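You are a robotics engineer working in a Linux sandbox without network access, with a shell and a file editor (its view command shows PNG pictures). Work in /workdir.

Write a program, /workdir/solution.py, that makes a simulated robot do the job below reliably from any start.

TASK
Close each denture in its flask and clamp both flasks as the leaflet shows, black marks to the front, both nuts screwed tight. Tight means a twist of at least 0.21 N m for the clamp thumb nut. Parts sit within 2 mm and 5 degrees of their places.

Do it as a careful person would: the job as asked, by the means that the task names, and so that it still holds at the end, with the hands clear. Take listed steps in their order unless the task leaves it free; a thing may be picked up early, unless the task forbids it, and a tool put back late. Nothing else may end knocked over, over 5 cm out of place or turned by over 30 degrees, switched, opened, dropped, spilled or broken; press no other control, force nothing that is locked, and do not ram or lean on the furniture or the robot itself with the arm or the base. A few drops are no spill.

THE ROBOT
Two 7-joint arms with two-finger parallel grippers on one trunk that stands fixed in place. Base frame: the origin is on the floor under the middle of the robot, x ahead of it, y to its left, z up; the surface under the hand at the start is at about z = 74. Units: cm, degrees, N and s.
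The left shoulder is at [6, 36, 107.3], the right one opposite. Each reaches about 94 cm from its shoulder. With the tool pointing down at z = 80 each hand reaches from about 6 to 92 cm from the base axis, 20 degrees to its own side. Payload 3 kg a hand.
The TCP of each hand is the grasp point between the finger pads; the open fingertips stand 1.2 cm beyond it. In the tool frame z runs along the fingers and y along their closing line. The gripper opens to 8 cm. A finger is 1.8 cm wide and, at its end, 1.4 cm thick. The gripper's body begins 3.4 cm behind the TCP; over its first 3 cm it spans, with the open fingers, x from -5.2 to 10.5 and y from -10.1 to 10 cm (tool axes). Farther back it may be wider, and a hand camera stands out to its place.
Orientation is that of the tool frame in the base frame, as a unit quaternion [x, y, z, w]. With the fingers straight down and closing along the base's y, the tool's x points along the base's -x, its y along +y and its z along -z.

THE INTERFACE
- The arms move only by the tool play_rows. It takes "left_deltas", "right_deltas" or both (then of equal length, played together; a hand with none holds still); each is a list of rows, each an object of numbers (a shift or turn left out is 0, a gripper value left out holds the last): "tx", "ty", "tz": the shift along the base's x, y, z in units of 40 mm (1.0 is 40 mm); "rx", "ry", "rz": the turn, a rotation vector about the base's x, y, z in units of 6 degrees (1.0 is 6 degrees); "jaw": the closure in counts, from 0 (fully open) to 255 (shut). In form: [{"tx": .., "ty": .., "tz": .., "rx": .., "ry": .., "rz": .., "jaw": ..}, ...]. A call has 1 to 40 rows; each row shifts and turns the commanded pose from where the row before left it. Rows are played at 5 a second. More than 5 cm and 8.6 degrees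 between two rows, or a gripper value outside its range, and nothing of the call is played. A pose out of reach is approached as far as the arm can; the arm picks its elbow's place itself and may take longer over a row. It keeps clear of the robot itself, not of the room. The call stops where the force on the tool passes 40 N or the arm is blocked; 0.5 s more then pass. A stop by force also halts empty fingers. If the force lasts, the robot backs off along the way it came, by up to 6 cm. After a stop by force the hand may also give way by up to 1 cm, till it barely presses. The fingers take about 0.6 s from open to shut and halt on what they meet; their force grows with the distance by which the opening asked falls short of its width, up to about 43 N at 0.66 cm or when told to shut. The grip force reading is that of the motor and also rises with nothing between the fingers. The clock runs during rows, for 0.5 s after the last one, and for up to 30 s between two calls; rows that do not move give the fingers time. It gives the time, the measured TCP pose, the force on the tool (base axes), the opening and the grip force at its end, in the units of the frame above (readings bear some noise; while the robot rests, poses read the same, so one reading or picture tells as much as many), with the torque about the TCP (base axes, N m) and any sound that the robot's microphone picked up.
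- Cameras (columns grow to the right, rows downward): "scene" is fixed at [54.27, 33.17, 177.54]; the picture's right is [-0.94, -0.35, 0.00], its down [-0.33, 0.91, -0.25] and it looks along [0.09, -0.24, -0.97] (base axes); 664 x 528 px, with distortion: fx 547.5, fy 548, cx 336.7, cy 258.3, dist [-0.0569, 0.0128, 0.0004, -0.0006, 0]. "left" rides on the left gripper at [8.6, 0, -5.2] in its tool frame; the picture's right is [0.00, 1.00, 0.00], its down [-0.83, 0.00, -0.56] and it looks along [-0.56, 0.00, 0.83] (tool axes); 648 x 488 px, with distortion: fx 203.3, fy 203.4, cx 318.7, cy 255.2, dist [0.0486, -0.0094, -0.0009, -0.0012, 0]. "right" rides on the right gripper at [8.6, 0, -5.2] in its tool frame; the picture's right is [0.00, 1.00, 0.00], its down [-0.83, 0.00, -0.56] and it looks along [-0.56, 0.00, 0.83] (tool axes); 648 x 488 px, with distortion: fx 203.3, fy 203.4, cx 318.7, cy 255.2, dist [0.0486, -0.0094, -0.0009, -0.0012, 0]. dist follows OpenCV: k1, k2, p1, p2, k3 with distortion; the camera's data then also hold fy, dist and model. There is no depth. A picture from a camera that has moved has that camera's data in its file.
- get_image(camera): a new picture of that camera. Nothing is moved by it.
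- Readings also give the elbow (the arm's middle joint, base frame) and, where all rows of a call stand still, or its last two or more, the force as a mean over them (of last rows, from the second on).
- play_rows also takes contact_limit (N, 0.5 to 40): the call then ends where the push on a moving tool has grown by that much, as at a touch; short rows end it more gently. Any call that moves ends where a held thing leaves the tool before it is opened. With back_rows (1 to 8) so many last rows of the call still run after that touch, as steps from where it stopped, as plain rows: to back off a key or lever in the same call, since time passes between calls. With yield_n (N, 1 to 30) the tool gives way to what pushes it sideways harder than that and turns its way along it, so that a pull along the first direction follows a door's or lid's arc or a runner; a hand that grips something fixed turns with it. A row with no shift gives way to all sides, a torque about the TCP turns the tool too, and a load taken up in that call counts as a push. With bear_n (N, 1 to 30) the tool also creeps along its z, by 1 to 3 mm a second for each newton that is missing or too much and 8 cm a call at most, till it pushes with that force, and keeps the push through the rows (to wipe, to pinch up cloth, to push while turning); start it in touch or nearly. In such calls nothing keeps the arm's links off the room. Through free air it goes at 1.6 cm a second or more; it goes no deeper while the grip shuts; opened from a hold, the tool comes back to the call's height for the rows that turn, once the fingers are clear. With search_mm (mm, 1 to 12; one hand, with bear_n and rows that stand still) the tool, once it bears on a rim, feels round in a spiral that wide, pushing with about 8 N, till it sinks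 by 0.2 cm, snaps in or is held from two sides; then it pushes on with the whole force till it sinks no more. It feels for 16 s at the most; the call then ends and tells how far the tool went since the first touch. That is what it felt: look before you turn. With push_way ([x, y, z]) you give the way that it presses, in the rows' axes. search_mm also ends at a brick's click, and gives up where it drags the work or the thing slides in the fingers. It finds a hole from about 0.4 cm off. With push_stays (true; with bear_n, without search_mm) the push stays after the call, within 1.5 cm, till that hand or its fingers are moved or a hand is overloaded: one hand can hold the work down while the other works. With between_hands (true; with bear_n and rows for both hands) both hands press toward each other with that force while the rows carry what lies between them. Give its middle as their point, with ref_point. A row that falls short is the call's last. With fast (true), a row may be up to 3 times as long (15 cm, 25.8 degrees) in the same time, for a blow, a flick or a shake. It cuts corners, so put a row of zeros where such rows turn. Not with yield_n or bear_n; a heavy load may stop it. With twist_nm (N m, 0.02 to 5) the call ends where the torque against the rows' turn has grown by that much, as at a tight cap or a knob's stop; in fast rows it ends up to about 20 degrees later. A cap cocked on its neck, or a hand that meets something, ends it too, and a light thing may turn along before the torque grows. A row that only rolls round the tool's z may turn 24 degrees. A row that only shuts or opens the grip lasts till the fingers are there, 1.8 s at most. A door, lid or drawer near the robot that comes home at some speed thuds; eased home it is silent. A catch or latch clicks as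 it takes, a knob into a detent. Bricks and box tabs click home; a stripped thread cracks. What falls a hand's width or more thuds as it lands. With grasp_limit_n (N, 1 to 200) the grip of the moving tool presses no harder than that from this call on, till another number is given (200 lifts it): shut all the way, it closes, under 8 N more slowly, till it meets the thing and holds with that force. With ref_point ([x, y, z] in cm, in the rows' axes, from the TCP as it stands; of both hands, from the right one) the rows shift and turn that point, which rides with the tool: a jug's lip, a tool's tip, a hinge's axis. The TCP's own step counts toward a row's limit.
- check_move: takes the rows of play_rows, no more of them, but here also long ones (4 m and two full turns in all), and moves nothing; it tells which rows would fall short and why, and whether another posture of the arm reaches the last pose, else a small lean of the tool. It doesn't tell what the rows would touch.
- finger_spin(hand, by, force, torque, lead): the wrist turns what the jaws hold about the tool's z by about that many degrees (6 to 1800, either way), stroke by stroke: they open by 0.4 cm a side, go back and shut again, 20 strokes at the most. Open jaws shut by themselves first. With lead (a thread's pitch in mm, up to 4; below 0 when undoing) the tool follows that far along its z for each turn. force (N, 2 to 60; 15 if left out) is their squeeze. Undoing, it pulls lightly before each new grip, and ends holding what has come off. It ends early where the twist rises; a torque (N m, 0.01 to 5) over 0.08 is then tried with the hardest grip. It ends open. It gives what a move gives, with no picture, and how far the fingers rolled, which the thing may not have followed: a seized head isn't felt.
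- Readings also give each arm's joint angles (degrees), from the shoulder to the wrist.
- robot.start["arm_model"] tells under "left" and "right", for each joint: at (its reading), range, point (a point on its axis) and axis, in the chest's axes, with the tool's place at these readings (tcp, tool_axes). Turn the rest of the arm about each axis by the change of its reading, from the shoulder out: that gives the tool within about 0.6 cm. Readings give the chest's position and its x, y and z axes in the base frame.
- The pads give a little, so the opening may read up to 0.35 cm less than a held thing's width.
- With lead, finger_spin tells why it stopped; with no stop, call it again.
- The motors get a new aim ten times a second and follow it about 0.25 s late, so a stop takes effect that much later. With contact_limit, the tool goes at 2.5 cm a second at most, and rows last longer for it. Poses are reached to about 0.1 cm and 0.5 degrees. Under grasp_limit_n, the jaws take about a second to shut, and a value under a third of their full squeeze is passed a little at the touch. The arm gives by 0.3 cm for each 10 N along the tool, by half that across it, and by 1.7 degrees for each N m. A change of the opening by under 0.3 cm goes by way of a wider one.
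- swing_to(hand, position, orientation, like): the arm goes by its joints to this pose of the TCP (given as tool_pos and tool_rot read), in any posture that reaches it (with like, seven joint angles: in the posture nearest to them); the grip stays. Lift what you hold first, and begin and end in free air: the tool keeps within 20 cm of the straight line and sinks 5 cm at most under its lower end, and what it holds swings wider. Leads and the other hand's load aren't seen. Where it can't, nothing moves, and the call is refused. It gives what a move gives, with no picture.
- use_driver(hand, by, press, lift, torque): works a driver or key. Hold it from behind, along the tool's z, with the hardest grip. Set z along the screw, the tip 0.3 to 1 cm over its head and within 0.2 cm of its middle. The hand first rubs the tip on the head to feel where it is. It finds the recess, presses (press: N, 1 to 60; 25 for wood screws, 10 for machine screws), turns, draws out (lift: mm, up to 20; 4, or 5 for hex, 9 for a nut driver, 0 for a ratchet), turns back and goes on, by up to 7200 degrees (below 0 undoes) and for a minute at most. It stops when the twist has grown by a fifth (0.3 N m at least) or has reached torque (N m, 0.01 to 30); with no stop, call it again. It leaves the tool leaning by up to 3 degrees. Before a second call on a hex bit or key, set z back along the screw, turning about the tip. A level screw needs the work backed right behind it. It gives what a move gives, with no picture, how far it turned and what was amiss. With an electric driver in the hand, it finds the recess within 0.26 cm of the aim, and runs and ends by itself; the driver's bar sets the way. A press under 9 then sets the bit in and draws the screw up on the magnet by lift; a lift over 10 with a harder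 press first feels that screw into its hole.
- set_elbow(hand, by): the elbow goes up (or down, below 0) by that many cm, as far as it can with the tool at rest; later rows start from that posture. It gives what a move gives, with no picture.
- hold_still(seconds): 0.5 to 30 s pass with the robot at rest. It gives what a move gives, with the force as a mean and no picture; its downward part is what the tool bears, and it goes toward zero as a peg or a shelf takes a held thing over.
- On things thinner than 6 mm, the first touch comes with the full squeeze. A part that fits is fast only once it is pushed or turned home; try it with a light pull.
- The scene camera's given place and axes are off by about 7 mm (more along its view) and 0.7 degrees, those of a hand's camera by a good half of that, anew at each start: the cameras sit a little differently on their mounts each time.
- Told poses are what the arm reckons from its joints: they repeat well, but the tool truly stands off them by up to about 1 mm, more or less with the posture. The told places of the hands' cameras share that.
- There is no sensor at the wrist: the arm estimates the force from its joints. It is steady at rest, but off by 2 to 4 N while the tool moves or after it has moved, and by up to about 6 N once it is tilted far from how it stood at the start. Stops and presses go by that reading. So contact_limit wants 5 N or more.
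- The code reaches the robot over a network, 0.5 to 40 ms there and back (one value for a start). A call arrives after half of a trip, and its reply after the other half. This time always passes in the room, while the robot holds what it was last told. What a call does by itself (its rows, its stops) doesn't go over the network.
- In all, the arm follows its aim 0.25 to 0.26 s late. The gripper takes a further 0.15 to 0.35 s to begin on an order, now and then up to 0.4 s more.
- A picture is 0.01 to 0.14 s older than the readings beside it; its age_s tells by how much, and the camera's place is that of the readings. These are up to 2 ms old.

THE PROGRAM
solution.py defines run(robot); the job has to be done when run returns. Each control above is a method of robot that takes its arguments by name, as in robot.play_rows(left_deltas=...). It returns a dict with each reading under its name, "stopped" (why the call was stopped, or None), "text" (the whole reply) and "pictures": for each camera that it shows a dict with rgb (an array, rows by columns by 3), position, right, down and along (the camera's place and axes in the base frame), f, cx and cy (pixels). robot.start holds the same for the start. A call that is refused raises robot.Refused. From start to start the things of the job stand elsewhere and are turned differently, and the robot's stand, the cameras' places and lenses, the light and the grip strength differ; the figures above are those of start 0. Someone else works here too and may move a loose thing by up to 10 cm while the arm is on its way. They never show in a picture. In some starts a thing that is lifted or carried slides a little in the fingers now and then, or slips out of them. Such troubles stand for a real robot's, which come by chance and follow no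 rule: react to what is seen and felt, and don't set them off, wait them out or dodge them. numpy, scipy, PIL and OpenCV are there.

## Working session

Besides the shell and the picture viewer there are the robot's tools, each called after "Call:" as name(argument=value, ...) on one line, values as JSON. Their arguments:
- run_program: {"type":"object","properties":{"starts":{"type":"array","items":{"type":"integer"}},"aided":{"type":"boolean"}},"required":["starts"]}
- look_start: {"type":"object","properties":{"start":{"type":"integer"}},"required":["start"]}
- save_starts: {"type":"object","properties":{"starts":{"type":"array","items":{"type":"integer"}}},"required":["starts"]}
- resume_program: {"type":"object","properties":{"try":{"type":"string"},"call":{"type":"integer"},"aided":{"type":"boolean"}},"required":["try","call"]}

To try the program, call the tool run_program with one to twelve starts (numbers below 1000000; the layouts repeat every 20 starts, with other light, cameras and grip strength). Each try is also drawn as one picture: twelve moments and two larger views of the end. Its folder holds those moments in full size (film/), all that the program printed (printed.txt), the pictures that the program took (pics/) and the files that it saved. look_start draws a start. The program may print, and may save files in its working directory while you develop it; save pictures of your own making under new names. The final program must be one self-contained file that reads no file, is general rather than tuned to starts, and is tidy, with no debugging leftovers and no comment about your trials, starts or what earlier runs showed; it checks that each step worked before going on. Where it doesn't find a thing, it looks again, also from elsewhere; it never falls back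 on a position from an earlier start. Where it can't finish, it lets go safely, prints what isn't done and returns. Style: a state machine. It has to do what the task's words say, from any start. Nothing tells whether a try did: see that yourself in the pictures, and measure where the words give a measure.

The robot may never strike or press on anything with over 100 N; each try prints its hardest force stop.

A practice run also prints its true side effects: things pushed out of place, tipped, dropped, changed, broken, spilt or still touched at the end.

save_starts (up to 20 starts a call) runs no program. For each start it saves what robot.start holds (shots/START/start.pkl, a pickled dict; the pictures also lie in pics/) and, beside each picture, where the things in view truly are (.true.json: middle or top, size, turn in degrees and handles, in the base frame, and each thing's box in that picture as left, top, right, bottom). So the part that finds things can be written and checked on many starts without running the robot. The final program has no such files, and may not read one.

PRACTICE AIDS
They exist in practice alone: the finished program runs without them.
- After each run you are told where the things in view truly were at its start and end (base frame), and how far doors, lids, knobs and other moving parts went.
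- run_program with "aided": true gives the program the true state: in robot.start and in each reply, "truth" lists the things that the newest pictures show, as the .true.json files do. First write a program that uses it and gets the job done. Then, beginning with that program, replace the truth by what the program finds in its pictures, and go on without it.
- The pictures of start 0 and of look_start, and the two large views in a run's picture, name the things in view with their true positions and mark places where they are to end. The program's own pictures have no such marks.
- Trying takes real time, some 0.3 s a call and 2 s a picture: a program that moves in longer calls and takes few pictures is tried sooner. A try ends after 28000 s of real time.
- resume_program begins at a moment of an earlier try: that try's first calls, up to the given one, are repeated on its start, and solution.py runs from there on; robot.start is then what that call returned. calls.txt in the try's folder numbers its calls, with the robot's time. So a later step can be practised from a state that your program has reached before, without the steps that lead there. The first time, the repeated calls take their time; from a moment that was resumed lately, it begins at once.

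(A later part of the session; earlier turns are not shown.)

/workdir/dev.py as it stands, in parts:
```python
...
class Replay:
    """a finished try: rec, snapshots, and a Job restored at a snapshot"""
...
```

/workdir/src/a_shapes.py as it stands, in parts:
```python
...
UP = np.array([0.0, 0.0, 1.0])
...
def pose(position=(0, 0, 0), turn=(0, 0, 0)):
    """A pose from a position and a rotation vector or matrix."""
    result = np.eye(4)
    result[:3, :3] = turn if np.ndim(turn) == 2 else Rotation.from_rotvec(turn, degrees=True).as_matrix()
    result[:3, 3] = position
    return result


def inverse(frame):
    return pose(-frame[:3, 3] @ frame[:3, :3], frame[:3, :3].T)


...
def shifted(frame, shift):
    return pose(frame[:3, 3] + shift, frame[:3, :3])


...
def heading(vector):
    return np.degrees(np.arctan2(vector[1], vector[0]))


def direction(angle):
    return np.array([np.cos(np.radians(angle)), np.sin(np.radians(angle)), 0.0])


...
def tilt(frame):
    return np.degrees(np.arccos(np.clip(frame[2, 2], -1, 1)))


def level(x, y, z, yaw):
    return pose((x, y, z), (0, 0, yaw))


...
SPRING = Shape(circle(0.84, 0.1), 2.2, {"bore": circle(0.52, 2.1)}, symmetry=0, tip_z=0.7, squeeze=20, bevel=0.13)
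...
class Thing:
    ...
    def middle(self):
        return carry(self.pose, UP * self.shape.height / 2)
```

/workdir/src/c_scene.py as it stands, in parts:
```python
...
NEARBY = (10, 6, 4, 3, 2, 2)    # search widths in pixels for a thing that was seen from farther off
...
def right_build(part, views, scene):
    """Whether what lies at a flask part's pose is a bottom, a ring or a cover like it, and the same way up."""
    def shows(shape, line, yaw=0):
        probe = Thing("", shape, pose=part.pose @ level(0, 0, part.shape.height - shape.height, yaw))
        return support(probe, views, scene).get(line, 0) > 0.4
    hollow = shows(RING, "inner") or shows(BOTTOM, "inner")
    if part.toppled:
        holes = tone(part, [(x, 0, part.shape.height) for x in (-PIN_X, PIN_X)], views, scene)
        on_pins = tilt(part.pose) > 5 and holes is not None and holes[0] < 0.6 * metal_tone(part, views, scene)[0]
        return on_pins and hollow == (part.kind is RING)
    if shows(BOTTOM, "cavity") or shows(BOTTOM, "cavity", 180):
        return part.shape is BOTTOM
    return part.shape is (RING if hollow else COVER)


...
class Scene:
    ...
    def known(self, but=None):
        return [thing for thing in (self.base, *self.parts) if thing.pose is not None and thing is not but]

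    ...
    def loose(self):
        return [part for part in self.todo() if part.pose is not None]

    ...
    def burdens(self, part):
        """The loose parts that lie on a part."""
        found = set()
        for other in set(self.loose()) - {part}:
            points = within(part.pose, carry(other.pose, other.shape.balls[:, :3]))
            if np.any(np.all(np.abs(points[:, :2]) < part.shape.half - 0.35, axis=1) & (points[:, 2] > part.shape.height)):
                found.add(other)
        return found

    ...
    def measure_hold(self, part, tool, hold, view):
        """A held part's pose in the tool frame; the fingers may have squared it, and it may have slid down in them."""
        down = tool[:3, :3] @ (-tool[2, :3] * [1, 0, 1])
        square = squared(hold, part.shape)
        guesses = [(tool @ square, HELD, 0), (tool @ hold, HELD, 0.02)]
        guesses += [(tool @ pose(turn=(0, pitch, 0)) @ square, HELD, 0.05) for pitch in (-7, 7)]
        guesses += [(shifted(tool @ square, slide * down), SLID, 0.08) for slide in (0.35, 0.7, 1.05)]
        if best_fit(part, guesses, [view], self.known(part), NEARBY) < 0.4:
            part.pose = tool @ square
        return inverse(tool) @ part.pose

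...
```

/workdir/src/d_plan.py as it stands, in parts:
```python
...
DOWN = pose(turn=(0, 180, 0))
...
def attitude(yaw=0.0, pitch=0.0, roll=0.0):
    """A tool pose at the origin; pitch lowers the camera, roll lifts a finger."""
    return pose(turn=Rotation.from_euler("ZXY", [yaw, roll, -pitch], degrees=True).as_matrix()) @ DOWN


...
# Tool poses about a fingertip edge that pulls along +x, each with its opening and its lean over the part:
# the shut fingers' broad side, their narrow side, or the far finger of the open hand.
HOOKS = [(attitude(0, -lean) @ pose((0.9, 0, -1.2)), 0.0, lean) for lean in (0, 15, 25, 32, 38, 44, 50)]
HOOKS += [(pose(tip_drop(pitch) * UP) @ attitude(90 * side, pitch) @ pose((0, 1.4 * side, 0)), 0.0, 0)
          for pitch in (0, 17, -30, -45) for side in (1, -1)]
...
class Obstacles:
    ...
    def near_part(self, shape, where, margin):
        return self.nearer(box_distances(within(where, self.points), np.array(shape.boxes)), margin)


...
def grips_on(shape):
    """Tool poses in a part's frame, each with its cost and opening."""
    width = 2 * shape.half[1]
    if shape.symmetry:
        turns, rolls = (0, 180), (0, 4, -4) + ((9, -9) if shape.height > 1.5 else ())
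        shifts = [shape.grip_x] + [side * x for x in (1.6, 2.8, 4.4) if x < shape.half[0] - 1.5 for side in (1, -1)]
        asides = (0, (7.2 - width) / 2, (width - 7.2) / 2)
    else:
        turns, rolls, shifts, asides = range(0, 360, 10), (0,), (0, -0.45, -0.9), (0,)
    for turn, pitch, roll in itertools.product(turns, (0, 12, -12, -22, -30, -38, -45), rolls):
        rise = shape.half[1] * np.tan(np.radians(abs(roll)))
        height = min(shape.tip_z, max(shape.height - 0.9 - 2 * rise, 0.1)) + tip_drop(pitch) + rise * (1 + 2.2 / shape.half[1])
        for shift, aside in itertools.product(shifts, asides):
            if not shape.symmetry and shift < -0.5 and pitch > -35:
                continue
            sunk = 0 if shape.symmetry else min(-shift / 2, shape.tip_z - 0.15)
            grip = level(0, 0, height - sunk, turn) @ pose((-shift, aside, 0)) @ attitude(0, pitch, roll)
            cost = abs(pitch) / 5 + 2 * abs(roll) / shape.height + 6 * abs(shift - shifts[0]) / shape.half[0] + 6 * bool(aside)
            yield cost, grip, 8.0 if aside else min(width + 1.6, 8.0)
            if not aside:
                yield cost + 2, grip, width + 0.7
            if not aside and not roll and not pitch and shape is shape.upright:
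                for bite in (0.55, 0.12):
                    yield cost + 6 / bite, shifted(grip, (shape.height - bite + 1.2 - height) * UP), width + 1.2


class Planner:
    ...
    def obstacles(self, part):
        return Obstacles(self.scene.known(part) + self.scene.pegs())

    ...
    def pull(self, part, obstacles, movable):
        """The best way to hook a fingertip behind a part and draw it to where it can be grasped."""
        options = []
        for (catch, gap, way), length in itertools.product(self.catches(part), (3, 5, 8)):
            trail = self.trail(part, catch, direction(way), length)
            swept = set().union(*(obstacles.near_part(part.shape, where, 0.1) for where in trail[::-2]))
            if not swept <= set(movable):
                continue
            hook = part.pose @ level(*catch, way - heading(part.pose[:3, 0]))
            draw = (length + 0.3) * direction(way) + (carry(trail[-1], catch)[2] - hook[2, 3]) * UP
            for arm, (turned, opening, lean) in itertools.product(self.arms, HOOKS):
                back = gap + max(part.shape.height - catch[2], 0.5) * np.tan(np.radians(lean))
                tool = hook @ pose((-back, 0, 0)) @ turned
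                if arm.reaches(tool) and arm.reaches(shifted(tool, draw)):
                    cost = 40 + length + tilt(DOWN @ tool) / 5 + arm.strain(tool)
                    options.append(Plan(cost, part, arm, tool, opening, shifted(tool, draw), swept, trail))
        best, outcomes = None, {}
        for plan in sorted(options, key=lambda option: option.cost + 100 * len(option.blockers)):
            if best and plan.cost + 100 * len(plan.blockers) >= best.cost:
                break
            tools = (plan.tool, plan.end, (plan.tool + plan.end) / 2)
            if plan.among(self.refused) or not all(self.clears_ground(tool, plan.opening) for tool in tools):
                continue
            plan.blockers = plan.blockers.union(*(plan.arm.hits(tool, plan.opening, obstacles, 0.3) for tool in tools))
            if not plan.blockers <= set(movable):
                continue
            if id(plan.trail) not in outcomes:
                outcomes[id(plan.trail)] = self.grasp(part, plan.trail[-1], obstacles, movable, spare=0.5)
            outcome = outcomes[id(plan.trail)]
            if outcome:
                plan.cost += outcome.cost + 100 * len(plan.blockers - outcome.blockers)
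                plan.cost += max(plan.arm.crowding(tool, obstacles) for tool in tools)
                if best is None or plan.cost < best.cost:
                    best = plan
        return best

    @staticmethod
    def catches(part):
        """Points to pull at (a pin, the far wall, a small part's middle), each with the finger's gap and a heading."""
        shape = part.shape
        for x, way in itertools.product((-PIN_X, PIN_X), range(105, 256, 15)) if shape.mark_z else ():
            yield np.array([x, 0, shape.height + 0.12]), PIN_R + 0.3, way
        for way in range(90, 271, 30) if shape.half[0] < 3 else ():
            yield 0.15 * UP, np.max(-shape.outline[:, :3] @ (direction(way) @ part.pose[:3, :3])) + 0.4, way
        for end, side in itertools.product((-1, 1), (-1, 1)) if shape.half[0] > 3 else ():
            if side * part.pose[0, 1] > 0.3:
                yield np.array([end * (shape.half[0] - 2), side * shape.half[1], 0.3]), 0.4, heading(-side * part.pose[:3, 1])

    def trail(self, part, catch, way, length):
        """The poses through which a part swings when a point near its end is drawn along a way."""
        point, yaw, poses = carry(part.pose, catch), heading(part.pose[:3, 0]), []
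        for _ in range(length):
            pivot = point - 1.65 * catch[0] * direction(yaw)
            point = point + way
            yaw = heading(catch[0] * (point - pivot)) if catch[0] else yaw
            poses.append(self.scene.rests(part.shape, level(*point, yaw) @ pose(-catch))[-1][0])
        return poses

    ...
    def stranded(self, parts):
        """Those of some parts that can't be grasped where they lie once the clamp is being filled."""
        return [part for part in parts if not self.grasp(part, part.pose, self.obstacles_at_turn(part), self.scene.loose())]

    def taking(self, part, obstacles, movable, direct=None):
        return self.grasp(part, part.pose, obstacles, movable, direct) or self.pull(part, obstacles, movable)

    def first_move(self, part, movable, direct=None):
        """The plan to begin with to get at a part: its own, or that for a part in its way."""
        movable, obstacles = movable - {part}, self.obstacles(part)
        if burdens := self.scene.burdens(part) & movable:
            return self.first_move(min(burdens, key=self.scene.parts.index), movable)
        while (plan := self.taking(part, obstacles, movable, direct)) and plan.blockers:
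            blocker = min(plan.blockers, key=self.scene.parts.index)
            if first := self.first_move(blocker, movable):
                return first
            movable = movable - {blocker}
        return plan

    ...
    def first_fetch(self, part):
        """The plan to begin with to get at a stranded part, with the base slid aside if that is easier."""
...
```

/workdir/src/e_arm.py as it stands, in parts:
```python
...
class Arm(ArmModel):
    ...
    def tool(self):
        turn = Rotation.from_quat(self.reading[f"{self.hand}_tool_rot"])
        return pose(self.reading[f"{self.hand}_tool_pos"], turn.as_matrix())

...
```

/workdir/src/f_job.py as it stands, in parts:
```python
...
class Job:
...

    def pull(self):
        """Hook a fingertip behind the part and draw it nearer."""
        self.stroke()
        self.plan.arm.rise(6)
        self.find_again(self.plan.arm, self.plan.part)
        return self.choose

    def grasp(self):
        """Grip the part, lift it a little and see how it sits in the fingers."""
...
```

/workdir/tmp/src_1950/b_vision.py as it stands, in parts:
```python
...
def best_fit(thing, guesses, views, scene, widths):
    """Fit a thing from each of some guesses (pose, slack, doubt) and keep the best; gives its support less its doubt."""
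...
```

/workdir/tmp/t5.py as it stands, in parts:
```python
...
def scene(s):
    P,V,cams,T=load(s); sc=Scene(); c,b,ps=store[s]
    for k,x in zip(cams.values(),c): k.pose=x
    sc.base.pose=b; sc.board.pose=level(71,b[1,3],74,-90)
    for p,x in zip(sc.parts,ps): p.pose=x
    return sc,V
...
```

View /workdir/tmp/a.png

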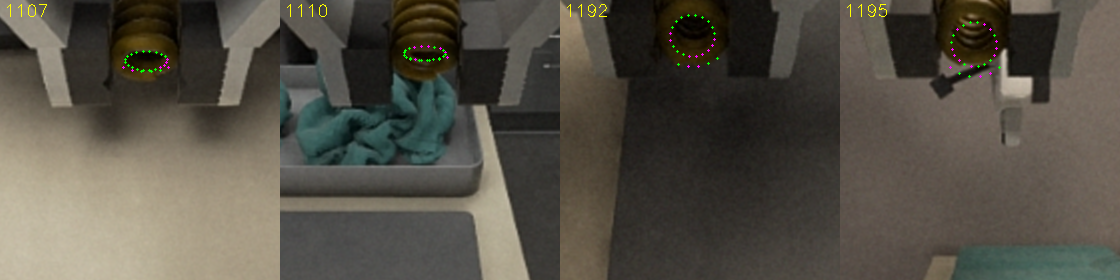

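```bash
cd /workdir && cat > tmp/a.py <<'E'
from tmp.ed import ed
ed('c',"        if best_fit(part, guesses, [view], self.known(part), NEARBY) < 0.4:","        hidden = part.kind is SPRING and part.toppled\n        if hidden or best_fit(part, guesses, [view], self.known(part), NEARBY) < 0.4:",
"(points[:, 2] > part.shape.height))","(points[:, 2] > part.shape.height + 0.5))")
ed('f','''        if part.toppled:
            return self.hand_over if part.shape.handle else self.tip_over
''','''        if part.toppled and not part.shape.handle:
            return self.tip_over
        if part.toppled and tilt(DOWN @ arm.hold) < 17:
            return self.hand_over
''')
ed('d',
"# the shut fingers' broad side, their narrow side, or the far finger of the open hand.\n","# the shut fingers' broad side (camera behind or ahead), their narrow side, or the far finger of the open hand.\n",
"HOOKS += [(pose(tip_drop","HOOKS += [(attitude(180, lean) @ pose((-0.9, 0, -1.2)), 0.0, lean) for lean in (0, 15)]\nHOOKS += [(pose(tip_drop",
'''            if not aside and not roll''','''            if sunk:
                yield cost + 3, shifted(grip, (sunk + 0.1) * UP), width + 1.2
            if not aside and not roll''',
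("    def pull(self","            hook = part.pose"),'''    def pull(self, part, catches, obstacles, movable):
        """The best way to hook a fingertip behind a part and draw it to where it can be grasped."""
        options, touching = [], obstacles.near_part(part.shape, part.pose, 0.3)
        for (catch, gap, way), length in itertools.product(catches, (3, 5, 8)):
            trail = self.trail(part, catch, direction(way), length)
            swept, *passed = (obstacles.near_part(part.shape, where, 0.1) for where in trail[::-2])
            swept |= set().union(*passed) - touching
            if not swept <= set(movable):
                continue
''',
"            hook = part.pose @ level(*catch, way - heading(part.pose[:3, 0]))\n","            hook = part.pose @ level(*catch, way - heading(part.pose[:3, 0]))\n            if tilt(hook) > 10:\n                hook = level(*hook[:3, 3], way)\n",
"            tools = (plan.tool, plan.end, (plan.tool + plan.end) / 2)","            tools = np.linspace(plan.tool, plan.end, 4)",
'''        for way in range(90, 271, 30) if shape.half[0] < 3 else ():
            yield 0.15 * UP, np.max(-shape.outline[:, :3] @ (direction(way) @ part.pose[:3, :3])) + 0.4, way
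''','',
'''"""Points to pull at (a pin, the far wall, a small part's middle), each with the finger's gap and a heading."""''','''"""Points at which to pull a long part nearer (a pin, the far wall), each with the finger's gap and a heading."""''',
"    def trail(self",'''    @staticmethod
    def shoves(part):
        """The same for moving any part straight in any direction, by its foot or by its top."""
        shape = part.shape
        for way, z in itertools.product(range(0, 360, 30), (0.15, min(shape.height - 0.5, 1))):
            yield z * UP, np.max(-shape.outline[:, :3] @ (direction(way) @ part.pose[:3, :3])) + 0.4, way

    def trail(self''',
"        return self.grasp(part, part.pose, obstacles, movable, direct) or self.pull(part, obstacles, movable)",
"        return (self.grasp(part, part.pose, obstacles, movable, direct)\n                or self.pull(part, self.catches(part), obstacles, movable)\n                or self.pull(part, self.shoves(part), obstacles, movable))",
'''        if burdens := self.scene.burdens(part) & movable:
            return self.first_move(min(burdens, key=self.scene.parts.index), movable)
''','''        for burden in sorted(self.scene.burdens(part) & movable, key=self.scene.parts.index):
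            if first := self.first_move(burden, movable):
                return first
''')
E
./py tmp/a.py; cat > tmp/b.py <<'E'
from tmp.sv import *
def desc(pl):
    if not pl: return None
    return f"{pl.part.name} c{pl.cost:.0f} {pl.arm.hand} {pl.tool[:3,3]} {'' if pl.end is None else (pl.end-pl.tool)[:3,3]} {Rotation.from_matrix((pl.tool @ inverse(DOWN))[:3, :3]).as_euler('ZXY', degrees=True).round()} o{pl.opening}"
for r,n,i in (('036_start25',138,1),('036_start14',987,8),('036_start13',735,6),('036_start17',254,None)):
    R=Replay(r); j=R.job(n,'choose'); sc=j.scene; t=time.time()
    p=sc.parts[i] if i else max(sc.parts[9:11],key=lambda p:p.middle[0])
    print(r,desc(j.planner.first_fetch(p) if j.planner.stranded([p]) else j.planner.first_move(p,set(sc.loose()),False)),round(time.time()-t))
E
./py tmp/b.py; cat tmp/t8.py; cat tmp/t7.py
```

```text
036_start25 brass flask ring c0 left [68.43 26.99 76.54]  [5. 0. 0.] o7.4 17
036_start14 None 14
036_start13 silver flask ring c4 left [63.34 -8.15 76.55]  [-1. -0.  0.] o7.4 0
036_start17 yellow spring c44 left [88.51  5.74 76.3 ]  [160.  -0.  38.] o2.8593164121998313 2
from tmp.t7 import *
import tmp.t7 as T
def case(i):
    rng=np.random.default_rng(i); sc,pl=mk(20+i%20); k=int(rng.choice([1,2,3,4,5,6,7,8,9,10,11,12])); p=sc.parts[k]
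    for q in sc.parts[:k]: q.pose=sc.seats(q)[0]; q.placed=True
    for q in sc.parts[k+1:]: q.pose=None
    if p.kind is SPRING and rng.random()<.7: p.shape=TOPPLED[SPRING]
    by=sc.base.pose[1,3]; ob=Obstacles(sc.clamp()+sc.pegs())
    while 1:
        if i<1000: p.pose=level(rng.uniform(63,68.5),by+rng.uniform(-5,5),BOARD_Z,-90+rng.normal()*(20 if p.kind.symmetry else 200))
        else: p.pose=level(rng.uniform(62,85),by+rng.uniform(-16,16),BOARD_Z,rng.uniform(-180,180))
        if not ob.near_part(p.shape,p.pose,.15) and not sc.taken(p): break
    return sc,pl,p
def sim1(i,verbose):
    sc,pl,p=case(i); t0=time.time(); out=[f'{i} {p.name.replace("flask ","")}{"~"*p.toppled} {(p.middle-sc.base.middle)[:2].round(1)} {heading(p.pose[:3,0]):.0f}:']; ok=False
    for it in range(8):
        S=pl.stranded([p]); pl.lane=[sc.base.pose,sc.home] if sc.aside.any() else []
        g=pl.first_fetch(p) if S else pl.first_slide(pl.slides([-sc.aside@sc.base.pose[:3,0]])) if sc.aside.any() else pl.first_move(p,{p},False)
        if not g: out.append('STUCK'); break
        if g.part is sc.base:
            d=(g.end-g.tool)[:3,3]; d=d-unit(d)*1.4; h=sc.home; sc.move_base(shifted(sc.base.pose,d)); sc.aside=(sc.base.pose-h)[:3,3]; sc.aside=sc.aside*(np.linalg.norm(sc.aside)>1.5); out.append(f'SLIDE{d[1]:+.0f}'); continue
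        if g.end is not None: out.append(desc(g) if verbose else f'PULL{g.cost:.0f}'); p.pose=g.trail[-1]; continue
        out.append(desc(g) if verbose else f'g{g.cost:.0f}'); ok=True; break
    if verbose or len(out)>2 or not ok or g.cost>60: print(' '.join(out),f't{time.time()-t0:.0f}',flush=True)
if __name__=='__main__':
    for i in eval(sys.argv[1]): sim1(i,len(sys.argv)>2)
from tmp.t4 import *
store=pickle.load(open('tmp/store.pkl','rb')); st=pickle.load(open('shots/0/start.pkl','rb'))
def desc(pl):
    if pl is None: return 'NONE'
    p=pl.part
    g=inverse(p.pose)@pl.tool; e=Rotation.from_matrix((g@inverse(DOWN))[:3,:3]).as_euler('ZXY',degrees=True).round().astype(int)
    return f"{p.name.replace('flask ','')}{p.middle[:2].round().astype(int)} {pl.cost:.0f}{pl.arm.side:+d} {'' if pl.end is None else 'PULL'+str((pl.end-pl.tool)[:2,3].round(1))} rp{e[1:]} {g[:2,3].round(1)} {[b.name for b in pl.blockers] or ''}"
def truth(s):
    import os
    if not os.path.exists('tmp/truth.pkl'): pickle.dump({s:load(s)[3] for s in range(20,40)},open('tmp/truth.pkl','wb'))
    return pickle.load(open('tmp/truth.pkl','rb'))[s]
def mk(s):
    sc=Scene(); T=truth(s); by=[t for t in T if t['name']=='flask clamp base'][0]['centre'][1]; sc.base.pose=level(74,by,74.8,-90); sc.board.pose=level(71,by,74,-90)
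    for p in sc.parts:
        t=[t for t in T if t['name']==tname(p)][0]; T.remove(t)
        p.pose=sc.rests(p.shape,level(*t['centre'],t['yaw']))[-1 if t['tilt']>2 else 0][0]
    return sc,Planner(sc,[ArmModel(h,st) for h in SIDE])
def sim(s,sc,pl,verbose=True):
    t0=time.time(); n=0; out=[]
    for it in range(40):
        todo=sc.loose()
        if not todo: break
        S=pl.stranded(todo if len(todo)==13 else todo[:1])
        target=(S or todo)[0]
        pl.lane=[sc.base.pose,sc.home] if sc.aside.any() else []
        g=pl.first_fetch(S[0]) if S else pl.first_slide(pl.slides([-sc.aside@sc.base.pose[:3,0]])) if sc.aside.any() else pl.first_move(todo[0],set(todo),False)
        if not g: out.append(f'STUCK {target.name} {target.middle}'); break
        p=g.part
        if p is sc.base:
            d=(g.end-g.tool)[:3,3]; d=d-unit(d)*1.4; h=sc.home; sc.move_base(shifted(sc.base.pose,d)); sc.aside=(sc.base.pose-h)[:3,3]; sc.aside=sc.aside*(np.linalg.norm(sc.aside)>1.5); out.append(f'SLIDE{d[1]:+.0f}'); continue
        if g.end is not None:
            out.append(desc(g) if verbose else f'PULL{g.cost:.0f}'); p.pose=g.trail[-1]; continue
        a=g.arm; a.held=p; a.tool=g.tool; a.hold=squared(inverse(g.tool)@p.pose,p.shape)
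        put=g.direct and pl.placing(a,p,a.hold,pl.obstacles(p))
        if put: p.pose=put[1]; p.placed=True; out.append('.')
        else:
            t=pl.parking(a,[x for x in (S or todo[:1]) if x is not p])
            if t is None: out.append('NOPARK '+desc(g)); break
            d=desc(g); p.pose=t
            out.append(f'{d}->{p.middle[:2].round()}' if verbose else f'{p.name.split()[-1]}{g.cost:.0f}')
    print(s,f't{time.time()-t0:.0f}',('\n  ' if verbose else ' ').join(out).replace('. ','.'),flush=True)
if __name__=='__main__':
  for s in eval(sys.argv[1]): sim(s,*mk(s),len(sys.argv)>2)
```

```bash
cd /workdir && ls && wc -l src/*.py && cat build
```

```text
build
dev.py
ev
lg
lib0.py
meas.py
pics
py
resume
runs
shots
solution.py
src
start0
tmp
   321 src/a_shapes.py
   247 src/b_vision.py
   342 src/c_scene.py
   467 src/d_plan.py
   144 src/e_arm.py
   395 src/f_job.py
    87 src/z_debug.py
  2003 total
#!/bin/bash
# build        -> with debug wrapper;  build final -> without;  extra python lines can be given in $EXTRA
cd /workdir
if [ "$1" = final ]; then cat src/[a-y]_*.py > solution.py; else cat src/[a-z]_*.py > solution.py; echo "$EXTRA" >> solution.py; fi
python3 -c "import ast;ast.parse(open('solution.py').read())" && wc -l solution.py
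```

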